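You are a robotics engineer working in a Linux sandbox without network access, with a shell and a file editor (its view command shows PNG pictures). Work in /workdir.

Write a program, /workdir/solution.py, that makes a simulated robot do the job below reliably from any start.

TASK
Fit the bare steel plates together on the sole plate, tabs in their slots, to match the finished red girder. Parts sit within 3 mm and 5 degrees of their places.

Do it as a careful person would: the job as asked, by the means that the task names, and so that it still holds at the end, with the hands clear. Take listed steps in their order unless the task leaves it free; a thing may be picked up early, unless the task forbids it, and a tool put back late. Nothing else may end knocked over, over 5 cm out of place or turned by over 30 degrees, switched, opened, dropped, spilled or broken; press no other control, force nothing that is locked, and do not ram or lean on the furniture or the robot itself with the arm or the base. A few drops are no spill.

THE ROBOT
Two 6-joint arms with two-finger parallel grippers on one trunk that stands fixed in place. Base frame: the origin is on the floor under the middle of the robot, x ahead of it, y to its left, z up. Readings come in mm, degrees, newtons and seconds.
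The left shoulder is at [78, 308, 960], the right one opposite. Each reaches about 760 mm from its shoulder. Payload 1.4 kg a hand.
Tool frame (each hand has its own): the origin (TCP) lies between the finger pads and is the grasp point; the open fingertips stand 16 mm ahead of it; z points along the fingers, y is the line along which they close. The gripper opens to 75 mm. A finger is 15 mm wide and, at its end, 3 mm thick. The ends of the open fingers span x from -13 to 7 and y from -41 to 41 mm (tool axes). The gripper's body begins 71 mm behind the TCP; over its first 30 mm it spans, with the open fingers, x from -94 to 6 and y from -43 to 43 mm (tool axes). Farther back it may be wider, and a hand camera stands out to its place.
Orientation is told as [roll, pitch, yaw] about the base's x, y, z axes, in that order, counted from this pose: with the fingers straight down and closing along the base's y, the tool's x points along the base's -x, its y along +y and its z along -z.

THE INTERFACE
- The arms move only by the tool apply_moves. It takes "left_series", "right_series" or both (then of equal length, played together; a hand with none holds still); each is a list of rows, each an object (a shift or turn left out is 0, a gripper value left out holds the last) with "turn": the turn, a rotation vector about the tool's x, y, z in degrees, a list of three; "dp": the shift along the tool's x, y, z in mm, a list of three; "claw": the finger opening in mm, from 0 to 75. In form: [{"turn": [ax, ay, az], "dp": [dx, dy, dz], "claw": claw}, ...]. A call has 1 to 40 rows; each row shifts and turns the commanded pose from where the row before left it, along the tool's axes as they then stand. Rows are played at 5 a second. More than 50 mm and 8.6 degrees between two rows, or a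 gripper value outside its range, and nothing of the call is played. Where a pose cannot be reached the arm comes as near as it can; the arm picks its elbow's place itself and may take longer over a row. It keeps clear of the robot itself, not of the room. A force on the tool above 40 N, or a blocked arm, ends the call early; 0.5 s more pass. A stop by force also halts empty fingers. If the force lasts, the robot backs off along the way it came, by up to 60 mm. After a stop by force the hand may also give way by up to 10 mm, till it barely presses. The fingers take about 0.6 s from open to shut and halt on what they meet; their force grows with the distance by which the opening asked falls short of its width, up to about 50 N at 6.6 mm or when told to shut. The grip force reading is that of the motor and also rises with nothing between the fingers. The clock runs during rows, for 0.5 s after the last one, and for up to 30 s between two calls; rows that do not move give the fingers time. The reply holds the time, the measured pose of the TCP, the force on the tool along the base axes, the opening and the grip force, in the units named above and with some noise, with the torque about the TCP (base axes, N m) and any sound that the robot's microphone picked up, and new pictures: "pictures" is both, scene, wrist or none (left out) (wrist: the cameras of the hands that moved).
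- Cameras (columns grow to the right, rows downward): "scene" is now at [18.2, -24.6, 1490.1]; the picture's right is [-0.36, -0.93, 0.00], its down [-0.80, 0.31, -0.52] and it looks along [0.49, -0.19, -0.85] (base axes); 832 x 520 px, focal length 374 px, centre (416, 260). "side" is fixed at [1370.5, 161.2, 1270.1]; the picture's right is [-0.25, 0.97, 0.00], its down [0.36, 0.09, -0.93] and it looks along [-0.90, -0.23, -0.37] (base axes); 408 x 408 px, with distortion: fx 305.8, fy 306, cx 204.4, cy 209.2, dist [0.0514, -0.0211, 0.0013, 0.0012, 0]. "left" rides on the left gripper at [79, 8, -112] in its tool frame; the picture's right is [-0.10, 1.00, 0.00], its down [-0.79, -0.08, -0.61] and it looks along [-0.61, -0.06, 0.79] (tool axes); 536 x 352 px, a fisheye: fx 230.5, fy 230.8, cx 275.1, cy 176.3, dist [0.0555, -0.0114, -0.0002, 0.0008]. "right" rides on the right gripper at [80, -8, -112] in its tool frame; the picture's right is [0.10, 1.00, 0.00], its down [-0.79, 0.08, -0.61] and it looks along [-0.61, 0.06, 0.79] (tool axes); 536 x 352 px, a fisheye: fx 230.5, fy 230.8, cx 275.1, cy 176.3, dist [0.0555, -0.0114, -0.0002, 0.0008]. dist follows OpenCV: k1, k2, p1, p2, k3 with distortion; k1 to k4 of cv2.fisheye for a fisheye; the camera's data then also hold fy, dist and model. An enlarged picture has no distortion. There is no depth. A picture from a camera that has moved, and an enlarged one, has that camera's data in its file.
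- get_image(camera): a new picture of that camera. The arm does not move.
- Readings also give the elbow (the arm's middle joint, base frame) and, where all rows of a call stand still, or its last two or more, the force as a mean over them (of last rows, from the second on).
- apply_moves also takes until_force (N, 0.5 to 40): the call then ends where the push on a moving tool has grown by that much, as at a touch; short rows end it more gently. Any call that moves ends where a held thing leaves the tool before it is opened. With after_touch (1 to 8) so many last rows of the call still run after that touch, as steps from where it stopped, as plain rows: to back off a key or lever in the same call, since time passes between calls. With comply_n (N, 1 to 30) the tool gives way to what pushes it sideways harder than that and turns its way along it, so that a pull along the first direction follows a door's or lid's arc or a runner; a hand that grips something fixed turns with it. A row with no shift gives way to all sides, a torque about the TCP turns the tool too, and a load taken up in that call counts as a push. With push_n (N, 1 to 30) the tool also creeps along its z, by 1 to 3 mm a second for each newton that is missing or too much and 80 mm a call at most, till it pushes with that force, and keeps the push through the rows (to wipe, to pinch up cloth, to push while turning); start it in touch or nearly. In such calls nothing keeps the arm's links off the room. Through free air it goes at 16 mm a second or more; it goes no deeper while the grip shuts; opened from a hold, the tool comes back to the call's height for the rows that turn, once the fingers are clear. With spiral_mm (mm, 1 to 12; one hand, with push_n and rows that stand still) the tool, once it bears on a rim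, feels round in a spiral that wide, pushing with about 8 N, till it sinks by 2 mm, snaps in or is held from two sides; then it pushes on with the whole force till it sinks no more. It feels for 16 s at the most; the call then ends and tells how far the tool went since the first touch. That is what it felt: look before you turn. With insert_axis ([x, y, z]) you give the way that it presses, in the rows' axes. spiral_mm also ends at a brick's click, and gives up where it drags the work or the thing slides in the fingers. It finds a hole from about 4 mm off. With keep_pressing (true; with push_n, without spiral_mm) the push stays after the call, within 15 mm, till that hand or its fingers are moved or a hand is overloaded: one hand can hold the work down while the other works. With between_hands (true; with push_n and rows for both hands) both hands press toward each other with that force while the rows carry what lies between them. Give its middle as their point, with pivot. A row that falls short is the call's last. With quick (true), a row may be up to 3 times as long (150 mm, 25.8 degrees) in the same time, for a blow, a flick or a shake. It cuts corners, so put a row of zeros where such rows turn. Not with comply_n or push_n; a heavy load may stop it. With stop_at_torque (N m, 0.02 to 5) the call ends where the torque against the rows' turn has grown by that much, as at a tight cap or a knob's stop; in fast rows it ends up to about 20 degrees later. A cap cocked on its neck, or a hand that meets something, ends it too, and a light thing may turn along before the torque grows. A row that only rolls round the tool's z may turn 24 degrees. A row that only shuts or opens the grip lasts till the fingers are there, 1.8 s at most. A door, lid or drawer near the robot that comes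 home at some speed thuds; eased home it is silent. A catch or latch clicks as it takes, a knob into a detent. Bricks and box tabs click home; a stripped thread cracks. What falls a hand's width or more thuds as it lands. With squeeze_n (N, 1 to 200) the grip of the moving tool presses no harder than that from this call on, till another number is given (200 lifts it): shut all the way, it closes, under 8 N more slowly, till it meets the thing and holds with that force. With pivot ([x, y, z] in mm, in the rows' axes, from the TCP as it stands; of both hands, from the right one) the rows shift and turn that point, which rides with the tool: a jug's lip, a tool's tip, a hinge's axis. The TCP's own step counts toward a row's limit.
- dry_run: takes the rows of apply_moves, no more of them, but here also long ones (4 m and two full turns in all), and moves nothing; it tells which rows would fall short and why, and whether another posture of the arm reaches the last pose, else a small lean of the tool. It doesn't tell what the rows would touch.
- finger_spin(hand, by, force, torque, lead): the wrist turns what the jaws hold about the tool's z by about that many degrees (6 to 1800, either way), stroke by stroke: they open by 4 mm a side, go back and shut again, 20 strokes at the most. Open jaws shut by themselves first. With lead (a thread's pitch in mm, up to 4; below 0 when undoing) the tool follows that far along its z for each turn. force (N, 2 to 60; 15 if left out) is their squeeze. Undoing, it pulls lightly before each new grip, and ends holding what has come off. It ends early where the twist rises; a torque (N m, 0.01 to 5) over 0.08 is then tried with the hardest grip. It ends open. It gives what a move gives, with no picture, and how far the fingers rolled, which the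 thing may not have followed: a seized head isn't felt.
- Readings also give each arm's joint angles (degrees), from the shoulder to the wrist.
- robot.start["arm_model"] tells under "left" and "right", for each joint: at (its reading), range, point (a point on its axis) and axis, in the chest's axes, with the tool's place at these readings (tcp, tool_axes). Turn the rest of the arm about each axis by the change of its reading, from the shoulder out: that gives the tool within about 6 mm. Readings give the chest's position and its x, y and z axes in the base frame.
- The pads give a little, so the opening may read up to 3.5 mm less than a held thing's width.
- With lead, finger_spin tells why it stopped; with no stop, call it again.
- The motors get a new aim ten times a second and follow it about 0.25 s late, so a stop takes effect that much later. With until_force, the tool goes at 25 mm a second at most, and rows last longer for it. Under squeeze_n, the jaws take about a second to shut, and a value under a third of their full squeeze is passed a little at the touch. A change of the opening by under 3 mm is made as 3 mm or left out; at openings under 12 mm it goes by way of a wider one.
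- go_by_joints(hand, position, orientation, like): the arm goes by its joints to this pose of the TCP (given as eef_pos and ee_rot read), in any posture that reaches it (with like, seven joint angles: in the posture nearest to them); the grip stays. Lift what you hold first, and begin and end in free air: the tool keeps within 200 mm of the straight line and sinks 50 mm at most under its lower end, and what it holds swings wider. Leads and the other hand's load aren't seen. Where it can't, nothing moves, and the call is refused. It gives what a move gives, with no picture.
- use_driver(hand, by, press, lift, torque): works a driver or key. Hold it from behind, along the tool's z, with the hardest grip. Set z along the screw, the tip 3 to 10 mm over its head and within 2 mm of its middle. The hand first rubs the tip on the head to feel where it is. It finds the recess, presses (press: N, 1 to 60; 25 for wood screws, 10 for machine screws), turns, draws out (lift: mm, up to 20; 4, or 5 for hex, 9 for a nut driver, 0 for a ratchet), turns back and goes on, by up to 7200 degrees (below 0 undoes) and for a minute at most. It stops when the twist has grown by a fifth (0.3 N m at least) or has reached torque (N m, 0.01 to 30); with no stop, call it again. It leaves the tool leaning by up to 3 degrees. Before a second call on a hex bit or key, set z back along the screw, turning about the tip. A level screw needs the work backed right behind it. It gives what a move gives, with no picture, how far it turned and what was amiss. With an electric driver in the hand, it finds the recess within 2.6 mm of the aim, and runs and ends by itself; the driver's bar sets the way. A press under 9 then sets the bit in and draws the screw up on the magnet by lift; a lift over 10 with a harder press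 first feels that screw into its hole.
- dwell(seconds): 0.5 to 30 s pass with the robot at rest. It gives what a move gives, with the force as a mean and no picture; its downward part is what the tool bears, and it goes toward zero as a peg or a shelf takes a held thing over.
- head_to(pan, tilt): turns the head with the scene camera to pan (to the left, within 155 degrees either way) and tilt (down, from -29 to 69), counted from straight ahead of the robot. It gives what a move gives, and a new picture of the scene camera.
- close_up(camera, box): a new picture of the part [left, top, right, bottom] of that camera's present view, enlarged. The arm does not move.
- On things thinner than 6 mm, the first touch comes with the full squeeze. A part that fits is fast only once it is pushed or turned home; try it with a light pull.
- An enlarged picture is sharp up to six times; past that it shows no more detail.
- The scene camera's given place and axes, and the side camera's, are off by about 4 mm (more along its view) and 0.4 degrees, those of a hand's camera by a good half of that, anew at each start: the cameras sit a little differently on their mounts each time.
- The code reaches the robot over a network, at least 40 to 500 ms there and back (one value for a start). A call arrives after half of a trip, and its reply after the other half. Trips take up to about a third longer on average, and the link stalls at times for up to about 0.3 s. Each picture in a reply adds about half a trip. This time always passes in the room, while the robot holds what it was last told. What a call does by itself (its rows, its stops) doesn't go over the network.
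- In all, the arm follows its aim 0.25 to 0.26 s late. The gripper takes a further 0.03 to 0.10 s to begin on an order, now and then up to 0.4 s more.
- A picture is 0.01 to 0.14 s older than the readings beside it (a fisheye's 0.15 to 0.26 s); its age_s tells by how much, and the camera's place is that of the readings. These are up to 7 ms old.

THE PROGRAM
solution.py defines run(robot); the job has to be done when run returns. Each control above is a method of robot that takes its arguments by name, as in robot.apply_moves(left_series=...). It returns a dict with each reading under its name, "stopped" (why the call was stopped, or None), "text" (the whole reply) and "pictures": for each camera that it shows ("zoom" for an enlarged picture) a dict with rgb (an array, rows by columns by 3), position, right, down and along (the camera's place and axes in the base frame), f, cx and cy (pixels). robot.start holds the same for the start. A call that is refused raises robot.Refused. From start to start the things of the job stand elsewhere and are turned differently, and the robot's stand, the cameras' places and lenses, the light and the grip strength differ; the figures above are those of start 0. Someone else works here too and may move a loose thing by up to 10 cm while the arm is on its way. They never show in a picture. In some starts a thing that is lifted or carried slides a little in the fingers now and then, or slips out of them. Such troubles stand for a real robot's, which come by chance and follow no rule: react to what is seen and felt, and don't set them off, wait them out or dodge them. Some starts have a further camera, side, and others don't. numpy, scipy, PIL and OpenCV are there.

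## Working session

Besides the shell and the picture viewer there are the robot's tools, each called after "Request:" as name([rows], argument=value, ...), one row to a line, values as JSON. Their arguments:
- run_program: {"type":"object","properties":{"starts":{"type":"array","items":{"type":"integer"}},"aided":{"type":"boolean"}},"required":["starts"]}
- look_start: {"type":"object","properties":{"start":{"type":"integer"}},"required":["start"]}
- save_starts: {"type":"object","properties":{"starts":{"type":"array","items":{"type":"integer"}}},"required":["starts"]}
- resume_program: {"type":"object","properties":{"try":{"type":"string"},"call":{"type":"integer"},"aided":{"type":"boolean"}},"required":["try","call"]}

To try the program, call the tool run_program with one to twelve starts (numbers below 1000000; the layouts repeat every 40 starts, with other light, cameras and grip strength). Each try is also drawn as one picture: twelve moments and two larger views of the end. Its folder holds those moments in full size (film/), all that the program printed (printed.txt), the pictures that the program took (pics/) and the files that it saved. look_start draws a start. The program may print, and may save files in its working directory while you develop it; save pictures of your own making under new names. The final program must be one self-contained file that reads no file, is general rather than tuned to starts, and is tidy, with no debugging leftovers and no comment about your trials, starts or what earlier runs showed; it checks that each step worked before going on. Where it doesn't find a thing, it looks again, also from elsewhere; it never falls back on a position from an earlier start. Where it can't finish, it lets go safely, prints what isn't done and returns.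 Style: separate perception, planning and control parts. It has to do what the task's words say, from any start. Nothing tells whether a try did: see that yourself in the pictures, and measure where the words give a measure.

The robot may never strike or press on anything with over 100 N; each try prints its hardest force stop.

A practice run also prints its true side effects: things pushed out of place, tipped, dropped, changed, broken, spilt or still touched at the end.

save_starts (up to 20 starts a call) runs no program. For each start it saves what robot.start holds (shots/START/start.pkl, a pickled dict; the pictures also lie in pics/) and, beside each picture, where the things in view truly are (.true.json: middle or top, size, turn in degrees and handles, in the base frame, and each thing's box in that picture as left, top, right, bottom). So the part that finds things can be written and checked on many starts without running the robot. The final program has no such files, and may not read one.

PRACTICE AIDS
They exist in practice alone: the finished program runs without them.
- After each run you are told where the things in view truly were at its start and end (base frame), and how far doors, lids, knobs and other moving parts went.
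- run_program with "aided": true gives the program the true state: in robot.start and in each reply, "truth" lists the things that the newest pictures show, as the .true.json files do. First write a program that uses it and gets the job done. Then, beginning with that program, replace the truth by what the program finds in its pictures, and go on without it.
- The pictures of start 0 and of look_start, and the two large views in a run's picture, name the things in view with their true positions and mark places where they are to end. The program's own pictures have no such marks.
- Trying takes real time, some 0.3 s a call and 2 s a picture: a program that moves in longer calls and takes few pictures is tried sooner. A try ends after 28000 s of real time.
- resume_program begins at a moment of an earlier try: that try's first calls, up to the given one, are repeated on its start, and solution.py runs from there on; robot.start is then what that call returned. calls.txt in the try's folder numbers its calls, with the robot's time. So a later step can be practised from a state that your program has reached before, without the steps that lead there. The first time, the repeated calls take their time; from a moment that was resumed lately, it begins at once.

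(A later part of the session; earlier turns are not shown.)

Request:
run_program(starts=[48,56,57,59,60,61,62,63,64,65])

```text
start 48: the program ran to its end; ended at 839 s after 457 calls; force stops 0; side effects: none; picture: runs/028_start48/film.png
truly, at the start (base frame, mm): sole plate middle [594.0, 123.0, 745.0], turned -92.0 degrees; slotted web middle [550.0, -240.0, 787.0], turned -90.0 degrees; stiffener middle [450.0, 400.0, 780.0], turned 0.0 degrees; stiffener middle [450.0, 350.0, 780.0], turned 0.0 degrees; stiffener middle [450.0, 250.0, 780.0], turned 0.0 degrees; girder end plate middle [450.0, 450.0, 793.0], turned 0.0 degrees; girder end plate middle [450.0, 300.0, 793.0], turned 0.0 degrees; flange plate middle [335.0, 70.0, 765.0], turned -90.0 degrees; purlin cleat middle [400.0, -215.0, 777.0], turned 0.0 degrees; purlin cleat middle [400.0, -265.0, 777.0], turned 0.0 degrees; slotted gusset middle [400.0, -165.0, 771.0], turned 0.0 degrees; slotted gusset middle [400.0, -315.0, 771.0], turned 0.0 degrees
truly, at the end (base frame, mm): sole plate middle [459.0, 19.0, 745.0], turned -114.0 degrees; slotted web middle [459.0, 20.0, 780.0], turned -114.0 degrees; stiffener middle [459.0, 20.0, 782.0], turned -24.0 degrees; stiffener middle [435.0, -35.0, 782.0], turned -25.0 degrees; stiffener middle [484.0, 75.0, 782.0], turned -24.0 degrees; girder end plate middle [413.0, -85.0, 786.0], turned -24.0 degrees; girder end plate middle [506.0, 123.0, 786.0], turned -24.0 degrees; flange plate middle [459.0, 19.0, 817.0], turned 66.0 degrees; purlin cleat middle [492.0, 92.0, 843.0], turned -24.0 degrees; purlin cleat middle [426.0, -53.0, 843.0], turned -24.0 degrees; slotted gusset middle [434.0, -35.0, 843.0], turned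 -114.0 degrees; slotted gusset middle [484.0, 74.0, 843.0], turned 66.0 degrees
The girder is complete.

start 56: the program ran to its end; ended at 1108 s after 544 calls; force stops 0; side effects: none; picture: runs/028_start56/film.png
truly, at the start (base frame, mm): sole plate middle [611.0, -42.0, 745.0], turned 89.0 degrees; slotted web middle [650.0, -340.0, 787.0], turned -90.0 degrees; stiffener middle [550.0, 300.0, 780.0], turned 0.0 degrees; stiffener middle [550.0, 250.0, 780.0], turned 0.0 degrees; stiffener middle [550.0, 150.0, 780.0], turned 0.0 degrees; girder end plate middle [550.0, 350.0, 793.0], turned 0.0 degrees; girder end plate middle [550.0, 200.0, 793.0], turned 0.0 degrees; flange plate middle [435.0, -27.0, 765.0], turned -87.0 degrees; purlin cleat middle [500.0, -315.0, 777.0], turned 0.0 degrees; purlin cleat middle [500.0, -365.0, 777.0], turned 0.0 degrees; slotted gusset middle [500.0, -265.0, 771.0], turned 0.0 degrees; slotted gusset middle [500.0, -415.0, 771.0], turned 0.0 degrees
truly, at the end (base frame, mm): sole plate middle [556.0, -90.0, 745.0], turned 67.0 degrees; slotted web middle [555.0, -90.0, 780.0], turned -113.0 degrees; stiffener middle [578.0, -35.0, 782.0], turned -22.0 degrees; stiffener middle [532.0, -145.0, 782.0], turned -22.0 degrees; stiffener middle [555.0, -89.0, 782.0], turned -22.0 degrees; girder end plate middle [599.0, 16.0, 786.0], turned -22.0 degrees; girder end plate middle [512.0, -195.0, 786.0], turned -23.0 degrees; flange plate middle [555.0, -89.0, 817.0], turned -113.0 degrees; purlin cleat middle [524.0, -164.0, 843.0], turned -23.0 degrees; purlin cleat middle [585.0, -16.0, 843.0], turned -23.0 degrees; slotted gusset middle [531.0, -146.0, 843.0], turned -113.0 degrees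; slotted gusset middle [578.0, -33.0, 843.0], turned 67.0 degrees
Trouble: stopped in row 6 (right hand): the held thing left the tool; the commanded pose is now the measured one.
Trouble: the cleat slid in the fingers.
The girder is complete.

start 57: the program ran to its end; ended at 857 s after 447 calls; force stops 0; side effects: none; picture: runs/028_start57/film.png
truly, at the start (base frame, mm): sole plate middle [477.0, -79.0, 745.0], turned 126.0 degrees; slotted web middle [500.0, -390.0, 787.0], turned -90.0 degrees; stiffener middle [400.0, 250.0, 780.0], turned 0.0 degrees; stiffener middle [400.0, 200.0, 780.0], turned 0.0 degrees; stiffener middle [400.0, 100.0, 780.0], turned 0.0 degrees; girder end plate middle [400.0, 300.0, 793.0], turned 0.0 degrees; girder end plate middle [400.0, 150.0, 793.0], turned 0.0 degrees; flange plate middle [285.0, -80.0, 765.0], turned -90.0 degrees; purlin cleat middle [350.0, -365.0, 777.0], turned 0.0 degrees; purlin cleat middle [350.0, -415.0, 777.0], turned 0.0 degrees; slotted gusset middle [350.0, -315.0, 771.0], turned 0.0 degrees; slotted gusset middle [350.0, -465.0, 771.0], turned 0.0 degrees
truly, at the end (base frame, mm): sole plate middle [478.0, -78.0, 745.0], turned 127.0 degrees; slotted web middle [478.0, -78.0, 780.0], turned 127.0 degrees; stiffener middle [441.0, -30.0, 782.0], turned 37.0 degrees; stiffener middle [514.0, -126.0, 782.0], turned 36.0 degrees; stiffener middle [478.0, -79.0, 782.0], turned 37.0 degrees; girder end plate middle [410.0, 13.0, 786.0], turned 37.0 degrees; girder end plate middle [547.0, -169.0, 786.0], turned 37.0 degrees; flange plate middle [478.0, -79.0, 817.0], turned -53.0 degrees; purlin cleat middle [429.0, -15.0, 843.0], turned 37.0 degrees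; purlin cleat middle [525.0, -142.0, 843.0], turned 37.0 degrees; slotted gusset middle [514.0, -126.0, 843.0], turned -53.0 degrees; slotted gusset middle [441.0, -30.0, 843.0], turned 127.0 degrees
The girder is complete.

start 59: the program ran to its end; ended at 1082 s after 476 calls; force stops 0; side effects: none; picture: runs/028_start59/film.png
truly, at the start (base frame, mm): sole plate middle [602.0, 4.0, 745.0], turned -78.0 degrees; slotted web middle [650.0, -290.0, 787.0], turned -90.0 degrees; stiffener middle [550.0, 350.0, 780.0], turned 0.0 degrees; stiffener middle [550.0, 300.0, 780.0], turned 0.0 degrees; stiffener middle [550.0, 200.0, 780.0], turned 0.0 degrees; girder end plate middle [550.0, 400.0, 793.0], turned 0.0 degrees; girder end plate middle [550.0, 250.0, 793.0], turned 0.0 degrees; flange plate middle [430.0, 27.0, 765.0], turned -90.0 degrees; purlin cleat middle [500.0, -265.0, 777.0], turned 0.0 degrees; purlin cleat middle [500.0, -315.0, 777.0], turned 0.0 degrees; slotted gusset middle [500.0, -215.0, 771.0], turned 0.0 degrees; slotted gusset middle [500.0, -365.0, 771.0], turned 0.0 degrees
truly, at the end (base frame, mm): sole plate middle [547.0, -47.0, 745.0], turned -103.0 degrees; slotted web middle [547.0, -47.0, 780.0], turned -103.0 degrees; stiffener middle [560.0, 11.0, 782.0], turned -13.0 degrees; stiffener middle [533.0, -106.0, 782.0], turned -13.0 degrees; stiffener middle [546.0, -47.0, 782.0], turned -13.0 degrees; girder end plate middle [572.0, 64.0, 786.0], turned -13.0 degrees; girder end plate middle [521.0, -158.0, 786.0], turned -13.0 degrees; flange plate middle [547.0, -47.0, 817.0], turned -103.0 degrees; purlin cleat middle [565.0, 31.0, 843.0], turned -13.0 degrees; purlin cleat middle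 [528.0, -125.0, 843.0], turned -13.0 degrees; slotted gusset middle [532.0, -106.0, 843.0], turned -103.0 degrees; slotted gusset middle [561.0, 11.0, 843.0], turned 77.0 degrees
The girder is complete.

start 60: the program ran to its end; ended at 1149 s after 506 calls; force stops 0; side effects: none; picture: runs/028_start60/film.png
truly, at the start (base frame, mm): sole plate middle [596.0, -11.0, 745.0], turned 114.0 degrees; slotted web middle [650.0, -290.0, 787.0], turned -90.0 degrees; stiffener middle [550.0, 350.0, 780.0], turned 0.0 degrees; stiffener middle [550.0, 300.0, 780.0], turned 0.0 degrees; stiffener middle [550.0, 200.0, 780.0], turned 0.0 degrees; girder end plate middle [550.0, 400.0, 793.0], turned 0.0 degrees; girder end plate middle [550.0, 250.0, 793.0], turned 0.0 degrees; flange plate middle [435.0, 20.0, 765.0], turned -90.0 degrees; purlin cleat middle [500.0, -265.0, 777.0], turned 0.0 degrees; purlin cleat middle [500.0, -315.0, 777.0], turned 0.0 degrees; slotted gusset middle [501.0, -215.0, 771.0], turned 0.0 degrees; slotted gusset middle [501.0, -365.0, 771.0], turned 0.0 degrees
truly, at the end (base frame, mm): sole plate middle [536.0, -4.0, 745.0], turned 89.0 degrees; slotted web middle [535.0, -5.0, 780.0], turned -91.0 degrees; stiffener middle [536.0, 55.0, 782.0], turned -1.0 degrees; stiffener middle [534.0, -65.0, 782.0], turned -1.0 degrees; stiffener middle [535.0, -5.0, 782.0], turned -1.0 degrees; girder end plate middle [537.0, 110.0, 786.0], turned -1.0 degrees; girder end plate middle [534.0, -118.0, 786.0], turned -1.0 degrees; flange plate middle [535.0, -5.0, 817.0], turned -91.0 degrees; purlin cleat middle [534.0, -85.0, 843.0], turned -1.0 degrees; purlin cleat middle [536.0, 75.0, 843.0], turned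 -1.0 degrees; slotted gusset middle [534.0, -66.0, 843.0], turned -91.0 degrees; slotted gusset middle [535.0, 55.0, 843.0], turned 89.0 degrees
Trouble: the right hand's camera does not show the sole plate where it was.
The girder is complete.

start 61: the program ran to its end; ended at 857 s after 440 calls; force stops 0; side effects: none; picture: runs/028_start61/film.png
truly, at the start (base frame, mm): sole plate middle [648.0, -79.0, 745.0], turned 102.0 degrees; slotted web middle [650.0, -390.0, 787.0], turned -90.0 degrees; stiffener middle [550.0, 250.0, 780.0], turned 0.0 degrees; stiffener middle [550.0, 200.0, 780.0], turned 0.0 degrees; stiffener middle [550.0, 100.0, 780.0], turned 0.0 degrees; girder end plate middle [550.0, 300.0, 793.0], turned 0.0 degrees; girder end plate middle [550.0, 150.0, 793.0], turned 0.0 degrees; flange plate middle [435.0, -80.0, 765.0], turned -90.0 degrees; purlin cleat middle [500.0, -365.0, 777.0], turned 0.0 degrees; purlin cleat middle [500.0, -415.0, 777.0], turned 0.0 degrees; slotted gusset middle [500.0, -315.0, 771.0], turned 0.0 degrees; slotted gusset middle [500.0, -465.0, 771.0], turned 0.0 degrees
truly, at the end (base frame, mm): sole plate middle [586.0, -138.0, 745.0], turned 74.0 degrees; slotted web middle [585.0, -138.0, 780.0], turned -106.0 degrees; stiffener middle [602.0, -80.0, 782.0], turned -16.0 degrees; stiffener middle [585.0, -138.0, 782.0], turned -16.0 degrees; stiffener middle [569.0, -195.0, 782.0], turned -16.0 degrees; girder end plate middle [617.0, -28.0, 786.0], turned -16.0 degrees; girder end plate middle [554.0, -248.0, 786.0], turned -16.0 degrees; flange plate middle [585.0, -138.0, 817.0], turned -106.0 degrees; purlin cleat middle [606.0, -61.0, 843.0], turned -16.0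 degrees; purlin cleat middle [564.0, -215.0, 843.0], turned -16.0 degrees; slotted gusset middle [569.0, -196.0, 843.0], turned -106.0 degrees; slotted gusset middle [601.0, -80.0, 843.0], turned 74.0 degrees
The girder is complete.

start 62: the program ran to its end; ended at 855 s after 452 calls; force stops 0; side effects: none; picture: runs/028_start62/film.png
truly, at the start (base frame, mm): sole plate middle [498.0, 3.0, 745.0], turned -65.0 degrees; slotted web middle [550.0, -290.0, 787.0], turned -90.0 degrees; stiffener middle [450.0, 350.0, 780.0], turned 0.0 degrees; stiffener middle [450.0, 300.0, 780.0], turned 0.0 degrees; stiffener middle [450.0, 200.0, 780.0], turned 0.0 degrees; girder end plate middle [450.0, 400.0, 793.0], turned 0.0 degrees; girder end plate middle [450.0, 250.0, 793.0], turned 0.0 degrees; flange plate middle [345.0, 23.0, 765.0], turned -90.0 degrees; purlin cleat middle [400.0, -265.0, 777.0], turned 0.0 degrees; purlin cleat middle [400.0, -315.0, 777.0], turned 0.0 degrees; slotted gusset middle [400.0, -215.0, 771.0], turned 0.0 degrees; slotted gusset middle [400.0, -365.0, 771.0], turned 0.0 degrees
truly, at the end (base frame, mm): sole plate middle [477.0, -1.0, 745.0], turned -77.0 degrees; slotted web middle [477.0, -1.0, 780.0], turned -77.0 degrees; stiffener middle [477.0, -1.0, 782.0], turned 14.0 degrees; stiffener middle [491.0, -60.0, 782.0], turned 13.0 degrees; stiffener middle [463.0, 57.0, 782.0], turned 13.0 degrees; girder end plate middle [451.0, 110.0, 786.0], turned 14.0 degrees; girder end plate middle [504.0, -112.0, 786.0], turned 13.0 degrees; flange plate middle [477.0, -2.0, 817.0], turned -76.0 degrees; purlin cleat middle [458.0, 76.0, 843.0], turned 14.0 degrees; purlin cleat middle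 [495.0, -80.0, 843.0], turned 14.0 degrees; slotted gusset middle [462.0, 57.0, 843.0], turned 103.0 degrees; slotted gusset middle [491.0, -61.0, 843.0], turned -77.0 degrees
The girder is complete.

start 63: the program ran to its end; ended at 1004 s after 478 calls; force stops 0; side effects: none; picture: runs/028_start63/film.png
truly, at the start (base frame, mm): sole plate middle [568.0, -207.0, 745.0], turned 173.0 degrees; slotted web middle [600.0, -440.0, 787.0], turned -90.0 degrees; stiffener middle [500.0, 200.0, 780.0], turned 0.0 degrees; stiffener middle [500.0, 150.0, 780.0], turned 0.0 degrees; stiffener middle [500.0, 50.0, 780.0], turned 0.0 degrees; girder end plate middle [500.0, 250.0, 793.0], turned 0.0 degrees; girder end plate middle [500.0, 100.0, 793.0], turned 0.0 degrees; flange plate middle [385.0, -130.0, 765.0], turned -90.0 degrees; purlin cleat middle [450.0, -415.0, 777.0], turned 0.0 degrees; purlin cleat middle [450.0, -465.0, 777.0], turned 0.0 degrees; slotted gusset middle [450.0, -365.0, 771.0], turned 0.0 degrees; slotted gusset middle [450.0, -515.0, 771.0], turned 0.0 degrees
truly, at the end (base frame, mm): sole plate middle [495.0, -162.0, 745.0], turned 86.0 degrees; slotted web middle [494.0, -162.0, 780.0], turned -94.0 degrees; stiffener middle [498.0, -103.0, 782.0], turned -4.0 degrees; stiffener middle [490.0, -222.0, 782.0], turned -3.0 degrees; stiffener middle [494.0, -162.0, 782.0], turned -4.0 degrees; girder end plate middle [502.0, -48.0, 786.0], turned -4.0 degrees; girder end plate middle [487.0, -276.0, 786.0], turned -4.0 degrees; flange plate middle [494.0, -163.0, 817.0], turned -94.0 degrees; purlin cleat middle [488.0, -242.0, 843.0], turned -4.0 degrees; purlin cleat middle [499.0, -83.0,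 843.0], turned -4.0 degrees; slotted gusset middle [489.0, -222.0, 843.0], turned -94.0 degrees; slotted gusset middle [498.0, -103.0, 843.0], turned 86.0 degrees
The girder is complete.

start 64: the program ran to its end; ended at 761 s after 426 calls; force stops 0; side effects: none; picture: runs/028_start64/film.png
truly, at the start (base frame, mm): sole plate middle [465.0, -129.0, 745.0], turned -94.0 degrees; slotted web middle [500.0, -440.0, 787.0], turned -90.0 degrees; stiffener middle [400.0, 200.0, 780.0], turned 0.0 degrees; stiffener middle [400.0, 150.0, 780.0], turned 0.0 degrees; stiffener middle [400.0, 50.0, 780.0], turned 0.0 degrees; girder end plate middle [400.0, 250.0, 793.0], turned 0.0 degrees; girder end plate middle [400.0, 100.0, 793.0], turned 0.0 degrees; flange plate middle [285.0, -130.0, 765.0], turned -90.0 degrees; purlin cleat middle [350.0, -415.0, 777.0], turned 0.0 degrees; purlin cleat middle [350.0, -465.0, 777.0], turned 0.0 degrees; slotted gusset middle [350.0, -365.0, 771.0], turned 0.0 degrees; slotted gusset middle [350.0, -515.0, 771.0], turned 0.0 degrees; finished girder middle [700.0, -150.0, 806.0], turned -102.0 degrees
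truly, at the end (base frame, mm): sole plate middle [465.0, -129.0, 745.0], turned -94.0 degrees; slotted web middle [465.0, -128.0, 780.0], turned 86.0 degrees; stiffener middle [469.0, -69.0, 782.0], turned -4.0 degrees; stiffener middle [460.0, -188.0, 782.0], turned -4.0 degrees; stiffener middle [464.0, -128.0, 782.0], turned -4.0 degrees; girder end plate middle [473.0, -15.0, 786.0], turned -4.0 degrees; girder end plate middle [456.0, -242.0, 786.0], turned -4.0 degrees; flange plate middle [465.0, -129.0, 817.0], turned -94.0 degrees; purlin cleat middle [458.0, -208.0, 843.0], turned -4.0 degrees; purlin cleat middle [470.0, -49.0, 843.0], turned -4.0 degrees; slotted gusset middle [469.0, -69.0, 843.0], turned 86.0 degrees; slotted gusset middle [460.0, -188.0, 843.0], turned -94.0 degrees
The girder is complete.

start 65: the program ran to its end; ended at 1096 s after 526 calls; force stops 0; side effects: none; picture: runs/028_start65/film.png
truly, at the start (base frame, mm): sole plate middle [531.0, 146.0, 745.0], turned -94.0 degrees; slotted web middle [500.0, -340.0, 787.0], turned -90.0 degrees; stiffener middle [400.0, 300.0, 780.0], turned 0.0 degrees; stiffener middle [400.0, 250.0, 780.0], turned 0.0 degrees; stiffener middle [400.0, 150.0, 780.0], turned 0.0 degrees; girder end plate middle [400.0, 350.0, 793.0], turned 0.0 degrees; girder end plate middle [400.0, 200.0, 793.0], turned 0.0 degrees; flange plate middle [290.0, -34.0, 765.0], turned -92.0 degrees; purlin cleat middle [350.0, -315.0, 777.0], turned 0.0 degrees; purlin cleat middle [350.0, -365.0, 777.0], turned 0.0 degrees; slotted gusset middle [350.0, -265.0, 771.0], turned 0.0 degrees; slotted gusset middle [350.0, -415.0, 771.0], turned 0.0 degrees
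truly, at the end (base frame, mm): sole plate middle [508.0, 72.0, 745.0], turned -107.0 degrees; slotted web middle [508.0, 72.0, 780.0], turned -106.0 degrees; stiffener middle [524.0, 130.0, 782.0], turned -17.0 degrees; stiffener middle [491.0, 15.0, 782.0], turned -17.0 degrees; stiffener middle [507.0, 72.0, 782.0], turned -16.0 degrees; girder end plate middle [540.0, 181.0, 786.0], turned -17.0 degrees; girder end plate middle [476.0, -37.0, 786.0], turned -17.0 degrees; flange plate middle [507.0, 72.0, 817.0], turned 74.0 degrees; purlin cleat middle [529.0, 149.0, 843.0], turned 164.0 degrees; purlin cleat middle [484.0, -4.0, 843.0], turned -16.0 degrees; slotted gusset middle [490.0, 15.0, 843.0], turned -107.0 degrees; slotted gusset middle [523.0, 130.0, 843.0], turned 73.0 degrees
Trouble: stopped in row 9 (right hand): the held thing left the tool; the commanded pose is now the measured one.
The girder is complete.
```

```bash
cd /workdir; wc -l src/*; ls runs | tail -12; grep -n '!!!' runs/028_start60/out.txt | head; cat dev/mk.sh; cat dev/lg.sh
```

```text
   114 src/00_head.py
   215 src/10_shapes.py
   274 src/20_vision.py
    30 src/25_scene.py
   141 src/28_hunt.py
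   240 src/30_survey.py
   101 src/35_hand_eye.py
   128 src/40_kin.py
   434 src/50_plan.py
   179 src/55_site.py
   150 src/60_arm.py
   463 src/70_work.py
   176 src/80_job.py
  2645 total
027_start57
027_start58
028_start48
028_start56
028_start57
028_start59
028_start60
028_start61
028_start62
028_start63
028_start64
028_start65
50:!!! Trouble: the right hand's camera does not show the sole plate where it was.
876:!!! The girder is complete.
#!/bin/bash
cd /workdir
if [ "$1" = final ]; then cat src/[0-8]*.py | grep -v '^ *DBG(' > solution.py; else cat src/[0-8]*.py dev/dbg.py $1 > solution.py; fi
python3 -m py_compile solution.py && wc -l solution.py; rm -rf __pycache__
#!/bin/bash
# lg.sh run start from to [regex]
awk -v a=$3 -v b=$4 '$1 ~ /^[0-9]+$/ {c=$1} c>=a && c<=b' /workdir/runs/$(printf %03d $1)_start$2/out.txt | grep -E "${5:-.}" | sed -E 's/ +/ /g; s/\[ /[/g; s/ \]/]/g; s/\. / /g; s/\.\]/]/g' | cut -c1-${W:-130}
```

```bash
cd /workdir; cat src/70_work.py
```

```text
# ---------------------------------------------------------------------------
# Control: one arm at work
# ---------------------------------------------------------------------------

FINGERTIP = np.array([0.0, 0.0, 14.0])


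class Worker:
    """Moves an arm about the scene by what its camera sees, and takes hold of things."""

    def __init__(self, arm, scene):
        self.arm, self.scene = arm, scene
        self.at_home, self.is_balked = True, False
        self.mate = self.grasp = self.source = self.home_view = None

    def go(self, goal):
        arm, other = self.arm, self.mate.arm
        self.at_home, self.home_view = False, None
        obstacles = self.scene.bodies(arm.load) + [Node(hand_shape(round(other.opening)), other.hand.local)]
        arm.follow(plan_route(arm.calibration, arm.calibration.tool(arm.aim), goal, hand_spheres(arm.opening, arm.load),
                              obstacles, self.scene.bench_height))

    def go_home(self):
        if not self.at_home:
            self.go(self.arm.calibration.tool(self.arm.kinematics.joints(self.arm.home)))
            self.at_home = True

    def view(self, box=None):
        view = self.arm.view(box)
        mask_fingers(view, self.arm.opening)
        if not self.mate.at_home:
            mask_other_hand(view, self.mate.arm.hand.local, self.mate.arm.opening)
        return view

    def look(self, support, insist=True):
        """Finds the hand's true pose from a picture, above all against a support and what stands on it."""
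        arm, view = self.arm, self.view()
        self.check_grip()
        arm.hand.local, doubt = arm.calibration.predict(arm.joints)
        if locate_hand(view, self.scene.bodies(), 2 * doubt, support):
            arm.calibration.learn(arm.hand.local)
        elif insist:
            name = support.shape.name if support else "bench"
            raise Trouble(f"the {arm.side} hand's camera does not show the {name} where it was")
        return view

    def calibrate(self):
        """Finds the camera's place on the hand, and the joints' offsets with the arm bent and stretched."""
        arm = self.arm
        shoulder, sole = arm.kinematics.base, self.scene.sole.local[:3, 3]
        way = unit((sole - shoulder) * (1, 1, 0))
        for distance, height, tilt in ((340, 175, 15), (540, 150, 30)):
            point = np.r_[(shoulder + distance * way)[:2], sole[2] + height]
            self.go(above(arm.calibration, fingertips_at(point, np.degrees(np.arctan2(way[1], way[0])), tilt), 10))
            if tilt < 20:
                given = arm.camera.local
                if calibrate_mount(arm.view(FINGER_BOX), arm.opening) < 0.5:
                    arm.camera.local = given
            self.look(None)
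        self.go_home()

    def watch(self, points, support=None):
        """An enlarged picture of the points from the home pose, located by the support; a list of one or none."""
        hand, bodies = self.arm.hand, self.scene.bodies()
        if self.home_view is None:
            self.home_view = self.view()
            locate_hand(self.home_view, bodies, (4, 4, 4, 2, 2, 2))
        box = self.home_view.box_around(points)
        if box is None:
            return []
        view, landmarks, mount = self.view(box), self.scene.landmarks(support), self.arm.camera.local
        before = hand.local
        search([view], landmarks, bodies, hand, mount @ poses(lattice((0, 0, 0, 1, 1, 0), 0.08)) @ inverse(mount))
        fit = Fit([view], landmarks, bodies, {hand: (3, 3, 3, 0.5, 0.5, 0.5)}, (6, 4, 2))
        DBG(view.n,'  watch',box,offset(before,hand.local),'%.2f'%fit.support(),int(fit.count()))
        if fit.support() > GOOD_SUPPORT and fit.count() > 60:
            return [view]
        hand.local = before
        return []

    def settle(self, goal, support, tolerance, tries=4):
        """Corrects the tool's place until the camera finds it near enough to the pose that goal gives."""
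        for attempt in range(tries):
            self.look(support)
            self.arm.accept_position()
            miss = (goal() - self.arm.hand.local)[:3, 3]
            if np.linalg.norm(miss * (1, 1, 0.5)) < tolerance or attempt == tries - 1:
                return
            self.arm.move(goal())

    def fits(self, grasp):
        return abs(self.arm.opening - grasp.width) < 3

    def check_grip(self):
        if self.grasp and not self.fits(self.grasp):
            raise Trouble(f"the {self.arm.side} hand has no hold of the plate")

    def take_hold(self, body, grasp):
        """Lowers the open fingers around a body and shuts them."""
        arm, scene = self.arm, self.scene
        support = body if body is scene.sole else body.parent
        tool, hover = Node(local=grasp.tool, parent=body), Node(local=grasp.hover(8), parent=body)
        arm.grip(grasp.opening)
        self.go(above(arm.calibration, hover.world, max(47 - grasp.depth, 14 if support else 25)))
        view = self.look(support)
        if body is not support:
            if support:
                seen = Fit([view], [body], scene.bodies(), {body: (2, 1, 0.1, 0.5, 0.1, 1)}).support()
            else:
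                seen = refit([view, *self.mate.watch(body.corners(70))], body, scene.bodies(), 15, 8)
            DBG('   seen',seen)
            if seen is not None and seen < 0.3:
                raise Trouble(f"the {body.shape.name} is not where it was")
        tight = grasp.opening - grasp.width < 8
        arm.accept_position()
        for _ in range(4):
            arm.move(hover.world)
            self.settle(lambda: hover.world, support, max(1.3, (grasp.opening - grasp.width) / 6))
            arm.move(tool.world, speed=20 if tight else 30)
            self.look(support)
            self.close_in(tool.world, UP if tight else 1)
            if (inverse(body.world) @ arm.hand.local - grasp.tool)[:3, 3] @ grasp.way < min(grasp.depth - 3, 5):
                arm.grip(0)
                if self.fits(grasp):
                    self.grasp = grasp
                    return self.look(support)
                arm.grip(grasp.opening)
        grasp.cost += 3
        raise Trouble(f"the fingers do not get around the {body.shape.name}")

    def close_in(self, goal, axes):
        """Makes up, along the base's axes with these weights, for what the joints' friction held the tool back."""
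        arm = self.arm
        for _ in range(2):
            miss = (goal - arm.hand.local)[:3, 3] * axes
            if np.linalg.norm(miss) > 1.5:
                arm.accept_position()
                arm.move(pose(miss) @ arm.hand.local)

    def note_load(self, plate):
        """Lets a plate ride on the hand from now on."""
        plate.hang_on(self.arm.hand)
        DBG('   grasp dev',offset(inverse(self.grasp.tool),plate.local))
        self.arm.load, self.is_balked = plate, False
        self.square_load()

    def square_load(self):
        """Takes from the plate's pose in the hand what the shut fingers rule out."""
        plate, tool = self.arm.load, self.grasp.tool
        leeway = twist(plate.local @ tool) * (1, 0, 1, not self.grasp.by_faces, 1, 0)
        plate.local = pose(leeway[:3], leeway[3:]) @ inverse(tool)

    def grab(self, plate, grasp):
        """Takes hold of a plate and notes how it sits in the fingers."""
        view = self.take_hold(plate, grasp)
        Fit([view], [plate], self.scene.bodies(), {plate: (1, 1, 0.1, 2, 0.1, 1)})
        self.source = Node(local=plate.local, parent=plate.parent)
        self.note_load(plate)
        self.arm.accept_position()

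    def measure_load(self, views, margin=0.05):
        """Finds how the plate sits in the fingers, from an enlarged picture of the hand's camera and these views."""
        plate = self.arm.load
        if locate_load([views[0], self.view(LOAD_BOX), *views[1:]], plate, self.scene.bodies(), margin) < 0.3:
            raise Trouble(f"the {plate.shape.name} is not clearly seen in the fingers")
        if self.grasp.by_faces:
            self.square_load()

    def open_up(self, grasp):
        self.arm.relax()
        self.grasp = None
        self.arm.grip(grasp.opening)

    def let_go(self):
        """Opens the fingers without disturbing what they hold, and lifts them clear."""
        grasp = self.grasp
        self.open_up(grasp)
        self.rise(max(38, grasp.depth + 12))

    def back_out(self, grasp):
        """Opens the fingers and draws them off a plate that the other hand holds."""
        self.open_up(grasp)
        self.arm.move(self.arm.hand.local @ inverse(grasp.tool) @ grasp.hover(40), speed=40)
        self.go_home()

    def hold_out(self, place, grasp):
        """Carries the plate to a place in the air; gives whether it still sits in the fingers as the grasp says."""
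        plate = self.arm.load
        self.go(place @ grasp.tool)
        self.measure_load([self.look(None, insist=False), *self.mate.watch(plate.corners(30))])
        return travel(place, plate.world) < 25

    def take_over(self, grasp):
        """Takes the plate that the other hand holds out."""
        arm, giver, plate = self.arm, self.mate, self.mate.arm.load
        arm.grip(grasp.opening)
        self.go(plate.world @ grasp.hover(30))
        try:
            for goal in (grasp.hover(8), grasp.tool):
                self.look(None, insist=False)
                arm.accept_position()
                arm.move(plate.world @ goal, speed=30)
            self.close_in(plate.world @ grasp.tool, 1)
            arm.grip(0)
            if not self.fits(grasp):
                grasp.cost += 3
                raise Trouble(f"the {arm.side} hand does not get the {plate.shape.name} from the other one")
        except Trouble:
            self.back_out(grasp)
            raise
        self.grasp, self.source = grasp, Node(local=plate.world)
        self.note_load(plate)
        giver.back_out(giver.grasp)
        self.rise(10)
        self.measure_load([self.look(None, insist=False)])

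    def rise(self, height):
        arm, tool = self.arm, self.arm.hand.local
        arm.move(raised(tool, 15), above(arm.calibration, tool, height - 10, slack=2),
                 above(arm.calibration, tool, height), speed=30)

    def set_down(self, place):
        """Stands the plate in the hand on the bench without looking, when it cannot be used."""
        plate = self.arm.load
        tool = place @ inverse(plate.local)
        self.go(above(self.arm.calibration, tool, 30))
        self.arm.move(raised(tool, -5), speed=25)
        plate.parent, plate.local = None, place
        self.let_go()

    def lay_back(self):
        """Lays a fallen plate down where it was picked up, however it hangs in the fingers by now."""
        plate = self.arm.load
        place = self.source.world @ self.grasp.tool @ plate.local
        before, now = (apply(frame, plate.shape.outline)[:, 2].min() for frame in (self.source.world, place))
        self.set_down(raised(place, max(before - now, 0) + 4))

    def pull(self, stroke):
        """Slides the sole plate by a stroke, steering by where the hand has got to."""
        arm, sole = self.arm, self.scene.sole
        goal = apply(stroke.path[-1], stroke.point)
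        self.take_hold(sole, stroke.grasp)
        arm.accept_position()
        tool = inverse(sole.local) @ arm.hand.local
        remaining, stalls = np.inf, 0
        while stalls < 3:
            way = goal - apply(sole.local, stroke.point)
            stalls += np.linalg.norm(way) > remaining - 1
            remaining = np.linalg.norm(way)
            DBG('   pull',twist(sole.local),way)
            if remaining < 1.5:
                break
            site, rows, length = sole.local, [], min(remaining + stalls, 35)
            for _ in range(count := int(length / 6) + 1):
                shift, turn, force = slide(stroke.point, unit(way) @ site[:3, :3], stroke.relief)
                site = site @ pose(shift * length / count, turn * length / count)
                rows += arm.rows_toward(site @ tool, 70, site[:3, :3] @ force, FINGERTIP)
            with contextlib.suppress(Trouble):  # a soft wrist that lags far behind counts as blocked
                arm.play(rows + rest(1))
            self.check_grip()
            site = arm.hand.local @ inverse(tool)
            sole.local = level_pose(*apply(site, stroke.point)[:2], sole.local[2, 3], yaw_of(site)) @ pose(np.negative(stroke.point))
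        self.let_go()

    def withdraw(self):
        """Gets the hand clear after a trouble, with the plate if it still holds one."""
        arm = self.arm
        if arm.load and not self.fits(self.grasp):
            self.scene.lost_at[arm.load] = arm.load.world
            arm.load.parent, arm.load.local = self.source.parent, self.source.local
            arm.relax()
        if self.at_home:
            return
        if not arm.load:
            self.grasp = None
            arm.relax()
            if arm.is_shut:
                arm.grip(min(max(arm.opening + 5, 13), 75))
        self.rise(LAP_TOP.get(arm.load.shape, 25) + 20 if arm.load else 35)
        self.go_home()


# ---------------------------------------------------------------------------
# Control: setting a plate into its slots
# ---------------------------------------------------------------------------

MOUTHS = {WEB: [9], STIFFENER: [31.3], FLANGE: [5.4], END_PLATE: [9], CLEAT: [5.4], GUSSET: [31, 19.1]}
LAP_TOP = {STIFFENER: 64, GUSSET: 52}
TOUCH = 2.0  # newtons


class Insertion:
    """Brings the plate in a worker's hand to a target, while the other hand's camera watches from the side.

    Heights count from the target: at top the plate gets level with the one that it crosses,
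    and at each of the mouths a slot or notch begins to guide it. The slots are sought at guess
    beside the target, and the arm aims off by lead from that, as earlier landings have taught it.
    """

    def __init__(self, worker, target):
        self.worker, self.place, self.target = worker, target.local, copy.copy(target)
        self.arm, self.scene, self.plate, self.support = worker.arm, worker.scene, worker.arm.load, target.parent
        shape = self.plate.shape
        self.on_sole = self.support is self.scene.sole
        self.in_rack = self.support is not None and self.support.shape in STOCK
        self.crosses = self.on_sole and shape in LAP_TOP
        self.mouths = MOUTHS[shape] if self.on_sole else [RAIL_HEIGHT * self.in_rack]
        self.top = LAP_TOP[shape] if self.crosses else self.mouths[0]
        self.outward = np.sign(self.place[:3, 3] @ self.place[:3, 1]) * (self.on_sole and shape is END_PLATE)
        self.guess, self.lead, self.view = np.zeros(2), np.zeros(2), None

    def tool_for(self, x=0.0, y=0.0, z=0.0, turn=ZERO):
        return self.target.world @ pose((x, y, z), turn) @ inverse(self.plate.local)

    def miss(self):
        """Looks how the plate lies to the target, which in a rack may follow it a little along the slot."""
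        self.view = self.worker.look(self.support)
        if self.in_rack:
            along = offset(self.support.world @ self.place, self.plate.world)[0]
            self.target.local = self.place @ pose((np.clip(along, -10, 10), 0, 0))
        DBG('   miss',offset(self.target.world, self.plate.world))
        return offset(self.target.world, self.plate.world)

    def rows(self, goal, press, push=ZERO):
        """Rows to a goal while the plate's foot presses down and pushes along the target's axes."""
        force = self.target.world[:3, :3] @ push - UP * press
        return self.arm.rows_toward(goal, 25, force, self.plate.local[:3, 3])

    def side_views(self):
        around = np.vstack([self.plate.corners(18), self.target.world[:3, 3] + lattice((55, 55, 0), 55) - UP * 25])
        return self.worker.mate.watch(around, self.support)

    def measure_load(self, margin=0.05):
        self.worker.measure_load([self.view, *self.side_views()], margin)
        if self.arm.calibration.slack(np.array([self.tool_for(), self.tool_for(z=self.mouths[-1] + 3)])).min() < -1:
            raise Trouble(f"the {self.plate.shape.name} cannot reach its place as it is held")

    def waypoint(self, height, aside=0.0):
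        """The tool's pose for a height; a plate that crosses another is turned as far as the arm needs and may."""
        freedom = np.interp(height - 6, (self.mouths[-1], self.top), (0, 1)) if self.crosses else 0
        turns = freedom * lattice((8, 18, 0), (2, 3, 1))
        tools = np.array([self.tool_for(y=aside, z=height + abs(turn[1]) / 3, turn=turn) for turn in turns])
        return tools[np.argmax(np.minimum(self.arm.calibration.slack(tools), 8) - np.abs(turns) @ (0.3, 0.1, 0))]

    def run(self):
        self.worker.go(above(self.arm.calibration, self.waypoint(self.top + 6, self.outward * 28), 22))
        self.miss()
        self.measure_load()
        self.arm.accept_position()
        for attempt, aside in enumerate((0, 0, 1.2, -1.2)):
            self.guess = np.array([0, aside])
            if self.line_up(attempt > 0) and all(self.enter(mouth) for mouth in self.mouths) and self.seat():
                return self.release()
            self.arm.move(raised(self.arm.hand.local, 4), speed=25)
        self.worker.is_balked = self.on_sole
        raise Trouble(f"the {self.plate.shape.name} does not go into its slots")

    def take_out(self):
        """Lifts the plate out of the target, and puts it back if it has slid far in the fingers by then."""
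        arm, grasp = self.arm, self.worker.grasp
        arm.move(arm.hand.local, raised(arm.hand.local, RACK_LIFT), speed=25)
        self.worker.measure_load([self.worker.look(self.support), *self.side_views()])
        slid = np.linalg.norm(apply(self.plate.local @ grasp.tool, FINGERTIP) - FINGERTIP)
        if self.support and slid > max(grasp.depth - 14, 11):
            self.run()
            raise Trouble(f"the {self.plate.shape.name} slid in the fingers")

    def adjust(self):
        """Sets a plate true that is in its slots already."""
        self.miss()
        self.measure_load()
        self.arm.accept_position()
        self.seat()
        self.release()

    def line_up(self, measure_again):
        """Lines the plate up over the target."""
        def hover():
            return self.waypoint(self.top + 6, self.outward * 5)

        self.arm.move(hover(), speed=30)
        if measure_again:
            self.miss()
            self.measure_load()
        self.worker.settle(hover, self.support, 1.7 if self.top else 4)
        return self.top < self.mouths[0] + 25 or self.sink(self.top - 10)

    def sink(self, height):
        """Lowers a crossing plate to a height and corrects its place there; gives whether it got there."""
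        self.arm.move(self.waypoint(height), speed=25)
        miss = self.miss()
        if (self.arm.hand.local - self.waypoint(height))[2, 3] > 6:
            return False
        if np.abs(miss[:2]).max() > 1.5:
            self.arm.accept_position()
            self.arm.move(self.waypoint(height), speed=25)
        return True

    def enter(self, mouth):
        """Lowers the plate into a mouth, and nudges it if it lands beside it; gives whether it went in."""
        if self.crosses and not self.sink(mouth + 6):
            return False
        aim = self.guess + self.lead
        entered = self.tool_for(*aim, mouth - (7 if self.crosses else 2.5))
        rows = self.rows(self.tool_for(*aim, mouth + 4), 0) + self.rows(entered, 0) + rest(1)
        self.arm.play(rows + self.rows(entered, TOUCH if mouth and not self.crosses else 0.5) + rest(1))
        if not mouth:
            return True
        landing = miss = self.miss()
        for push in (0.9, 1.2, 1.5, 1.8, None):
            if abs(miss[0]) > (7 if self.crosses else 4) or abs(miss[1]) > 5:
                break
            if miss[2] < mouth - 2.5:
                return True
            if push:
                self.nudge(np.r_[aim, mouth - 1], miss, push)
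                miss = self.miss()
        self.lead = np.clip(self.lead + 0.7 * (self.guess - landing[:2]), -3, 3)
        return False

    def nudge(self, aim, miss, newtons):
        """Pushes the plate toward its slots and wiggles it, pressing lightly."""
        push = newtons * np.r_[unit((self.guess - miss[:2]) * (0.5, 1)) * (1.5, 1), 0]
        rows = self.rows(self.tool_for(*aim), TOUCH, push / 2)
        for share, press, yaw in ((1, 1, 0), (1, 1, 1), (1, 1, -1), (0, 2, 0.7), (0, 2, 0)):
            rows += self.rows(self.tool_for(*aim, (0, 0, yaw - miss[5] / 2)), press * TOUCH, share * push)
        self.arm.play(rows + rest(1))

    def seat(self):
        """Presses the plate home, rocking it if it binds; gives whether it is far enough in to be let go."""
        def is_home(leeway):
            miss = offset(self.target.world, self.plate.world)
            gap = miss[2] + abs(np.radians(miss[4])) * self.plate.shape.high[0] / 2
            return np.abs(miss[:2]).max() < 2.5 + min(leeway, 2) and gap < 1.6 + leeway

        if not self.top:
            return self.miss()[2] < 2
        rows = self.rows(self.tool_for(), 0.5) if self.crosses else []
        for attempt, leeway in enumerate((0, 0.6, 1.2, 7) if self.crosses else (0, 0.3, 0.6, 0.9)):
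            rock = np.array([(1, 0, 1), (-1, 1, -1), (0, -1, 0)]) * (1 + attempt / 2) if attempt else []
            for turn in (*rock, ZERO):
                rows += self.rows(self.tool_for(turn=turn), TOUCH + attempt)
            self.arm.play(rows + rest(1))
            if np.abs(self.miss()[:2]).max() > 5:
                return False
            if is_home(leeway) or attempt == 1:
                self.measure_load(margin=0.12)
                if is_home(leeway):
                    return True
            rows = []
        return False

    def release(self):
        """Lets go of the plate, and checks that it stays at the target."""
        plate, place = self.plate, self.target.local
        plate.parent, plate.local = self.support, place
        self.worker.let_go()
        views = [self.worker.look(self.support), *self.side_views()]
        support = refit(views, plate, self.scene.bodies(), 4, 10)
        DBG('RESULT',plate.shape.name,offset(place,plate.local))
        if (support is not None and support < GOOD_SUPPORT) or (self.on_sole and not is_seated(plate, place)):
            raise Trouble(f"the {plate.shape.name} did not stay in its place")
```

```bash
cd /workdir; diff -rq src src_028; sed -n 1,75p runs/028_start60/out.txt | sed -E 's/ +/ /g' | cut -c1-150
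```

```text
1 l [229.9 468.2 982. 0.2 -29.7 -11.6] err [ 2.8 1.6 -1.9 0.2 0.3 0.4] F [1.0, 0.4, -0.3] w 75.0 
2 r [ 226.6 -466.8 984.3 0.2 -29.7 12. ] err [-0.5 -0. 0.4 0.2 0.3 -0. ] F [0.7, -1.0, 0.1] w 75.0 
0.14/0.79 0.76/0.15 0.19/0.82 0.18/0.82 0.78/0.18
0.21/0.80 0.72/0.36 0.77/0.36 0.23/0.77
0.81
0.74 0.83 0.56 0.56 0.84 0.64 0.80 0.76 0.82 0.82 0.78 0.79 0.73 0.77 0.77 0.82
10 l [348.7 129.7 940.7 0.1 -14.8 -30.6] err [-0.9 -0.3 -1.1 0.1 0.2 -0.2] F [-0.3, 0.7, -0.3] w 75.0 
12 look [ -9.4 3.8 -15.3 1.7 -3.9 -0.2] 0.28 0.28 1040 1040
12 look [ 4.7 21.5 5.1 -0.6 -3.3 0.1] 0.41 0.41 1044 1044
12 look [ -0.8 -17.9 5.7 -1.9 -5.4 -0.5] 0.79 0.79 1033 1033
12 look [ -0.8 -17.9 5.7 -1.9 -5.4 -0.5] 0.79 0.79 1033 1033
12 look [ 4.6 11.5 15.2 -0.1 -0.6 0.4] 0.36 0.36 1015 1015
12 look [-1.7 2. 29.7 -0.4 -0.4 1.2] 0.38 0.38 1005 1005
13 l [516.6 30.8 914.5 -0.2 -29.7 -30.3] err [-1.3 1.7 -0.5 -0.1 0.3 0.2] F [-2.5, 1.4, 0.4] w 75.0 
14 look [ 0.3 5.9 -3.4 0.3 0.3 -0.2] 0.80 0.80 1068 1068
14 look [ 0.3 5.9 -3.4 0.3 0.3 -0.2] 0.80 0.80 1068 1068
14 look [ 0.3 5.9 -3.4 0.3 0.3 -0.2] 0.80 0.80 1068 1068
14 look [ 0.3 5.9 -3.4 0.3 0.3 -0.2] 0.80 0.80 1068 1068
14 look [ 0.3 5.9 -3.4 0.3 0.3 -0.2] 0.80 0.80 1068 1068
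14 look [ 0.3 5.9 -3.4 0.3 0.3 -0.2] 0.80 0.80 1068 1068
15 l [226. 475.6 991.4 5. -33.8 -15.8] err [ 0.8 0.1 0.6 0. 0.1 -0. ] F [0.7, 0.6, 1.0] w 75.0 
16 r [ 357.2 -144.4 940.8 0.2 -14.8 27.6] err [-0.6 0.5 -1.1 0.2 0.2 0.1] F [-0.8, -1.1, -0.3] w 75.0 
18 look [ 1. 1.5 5.3 0.1 2.9 -0.1] 0.45 0.45 852 852
18 look [ 2.2 -12.9 -1.1 -0.5 2.6 -0. ] 0.79 0.79 869 869
18 look [ 2.2 -12.9 -1.1 -0.5 2.6 -0. ] 0.79 0.79 869 869
18 look [ 2.2 -12.9 -1.1 -0.5 2.6 -0. ] 0.79 0.79 869 869
18 look [ 2.2 -12.8 -1.1 -0.5 2.6 -0. ] 0.79 0.79 869 869
18 look [ 2.2 -12.9 -1.1 -0.5 2.6 -0. ] 0.79 0.79 869 869
19 r [531.5 -53.3 916.3 -0.1 -30. 27.7] err [-0.3 1.1 0.9 -0.1 -0. 0.2] F [-2.2, -0.7, 0.1] w 75.0 
20 look [-1.3 2.6 -0.6 0.2 0.2 0.1] 0.80 0.80 1171 1171
20 look [-1.3 2.6 -0.6 0.2 0.2 0.1] 0.80 0.80 1171 1171
20 look [-1.3 2.6 -0.6 0.2 0.2 0.1] 0.80 0.80 1172 1172
20 look [-1.3 2.6 -0.6 0.2 0.2 0.1] 0.80 0.80 1171 1171
20 look [-1.3 2.6 -0.6 0.2 0.2 0.1] 0.80 0.80 1172 1172
20 look [-1.3 2.6 -0.6 0.2 0.2 0.1] 0.80 0.80 1171 1171
21 r [ 228.8 -464.8 981.5 2.6 -28.5 10.7] err [-0.8 -0.3 0. 0.1 -0.1 -0.2] F [0.2, -1.3, 0.3] w 75.0 
now 1341.0019227490388 target 25.839236661997987 [540. -47.8 741.4 0. 0. 82.5]
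depth 1 33.211930485891486
===== stroke right (-123.75, 28, 0) 8 [-123.8 32.8 18.2 0. -28. -90. ] [550.4 -32.5 741.4 -0. -0. 83.7]
22 r [ 228.5 -464.4 981.3 2.7 -28.5 10.6] err [-1.1 0.1 -0.2 0.2 -0.1 -0.3] F [-0.1, 0.0, 0.2] w 16.3 
23 r [ 618.4 -143.6 815.4 -0. -28.1 23.7] err [-0.8 1.6 0.6 -0. -0.1 0.2] F [-2.6, -0.6, -0.9] w 16.3 
24 look [ 0.6 1.3 -0.1 0.2 0. -0.2] [ 0.2 -0.3 0. 0. ] 0.56 0.11 757 272
24 look [-4.6 3.2 -0.4 -0.1 -0.4 -0.9] [-0.1 -0.1 0. -0. ] 0.37 0.10 749 274
24 look [ 0.6 1.3 -0.1 0.2 0. -0.2] [ 0.2 -0.3 0. 0. ] 0.56 0.11 752 267
24 look [-4.6 3.3 -0.4 -0.1 -0.4 -0.9] [-0.1 -0.2 0. -0. ] 0.36 0.10 759 283
24 look [ 0.6 1.3 -0.1 0.2 0. -0.2] [ 0.2 -0.3 0. 0. ] 0.56 0.11 756 271
24 look [-4.6 3.2 -0.4 -0.1 -0.4 -0.9] [-0.1 -0.2 0. -0. ] 0.36 0.10 755 280
24 look [ 0.6 1.3 -0.1 0.2 0. -0.2] [ 0.1 -0.3 0. 0. ] 0.55 0.11 756 271
24 look [-4.6 3.2 -0.4 -0.1 -0.4 -0.9] [-0.1 -0.2 0. -0. ] 0.36 0.10 756 281
!!! Trouble: the right hand's camera does not show the sole plate where it was.
ck 24 take_stock
25 r [ 617.1 -144. 814.2 -0. -27.8 23.6] err [-1.6 -0.1 -1.8 0. 0.3 -0. ] F [-1.4, -1.0, -1.2] w 16.3 
26 r [ 616.1 -143.8 847.6 -0. -27.7 23.6] err [-1.2 0.8 -1.8 0. 0.1 -0. ] F [0.2, -0.2, -0.2] w 16.3 
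27 r [ 229.3 -465.2 981.8 2.4 -28.6 10.9] err [-0.3 -0.5 0.1 0. -0.1 -0. ] F [0.1, -0.6, 0.5] w 16.3 
 confirm sole [ -5.4 -63. -0. 0. -0. 1.1] 0.25 0.25 0.89
 confirm stiffener [ 0. 0.2 -0.1 -0. -0. -0. ] 0.79
 confirm end plate [ 0.3 0.3 -0.3 0. -0.1 -0. ] 0.77
 confirm stiffener [ 0. 0.2 -0.2 0. -0.1 -0. ] 0.82
 confirm stiffener [-0. 0.2 -0.2 -0. 0.1 -0. ] 0.83
 confirm end plate [ 0.2 0.5 -0.3 0. -0. -0. ] 0.79
 confirm gusset [-0.2 -0.1 -0.1 -0. 0.7 -0.2] 0.82
 confirm cleat [-0.2 0. -0.2 0.1 0.2 -0. ] 0.74
 confirm cleat [-0.4 0.1 -0.2 0.1 0.2 -0. ] 0.76
 confirm gusset [-0.5 0.1 -0.1 0.1 0.8 -0.1] 0.79
 confirm web [-0.1 -0.2 -0.2 -0. 0.1 -0.1] 0.81
 confirm flange plate [ 0.1 -0.1 -0.7 0.4 0.1 -0.1] 0.88
now 1867.692735192174 target 25.839236661997987 [540. -47.8 741.4 0. 0. 82.5]
depth 1 1206.327790401029
depth 2 47.68538764191022
depth 3 44.85569043784348
===== stroke left (123.75, 28, 0) 8 [123.8 33.4 17.9 0. -36. -90. ] [611.2 17.5 741.4 -0. 0. 129.9]
36 l [225.4 475.2 991.4 4.9 -33.8 -15.8] err [ 0.2 -0.3 0.6 -0.1 0.1 -0. ] F [0.0, -0.5, -0.2] w 16.3 
37 l [575.1 100.7 813.3 0.4 -35.8 24.4] err [-2. 0.7 -0.9 0.4 0.2 -0.2] F [-1.2, -0.2, 0.1] w 16.3 
38 look [-2.1 3. -0.5 -0.4 0.4 0.1] [ 0. -0.1 -0. 0.1] 0.79 0.82 1128 292
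38 look [-2.1 2.9 -0.5 -0.4 0.4 0.1] [ 0.1 -0.1 -0. 0.1] 0.79 0.83 1118 282
```

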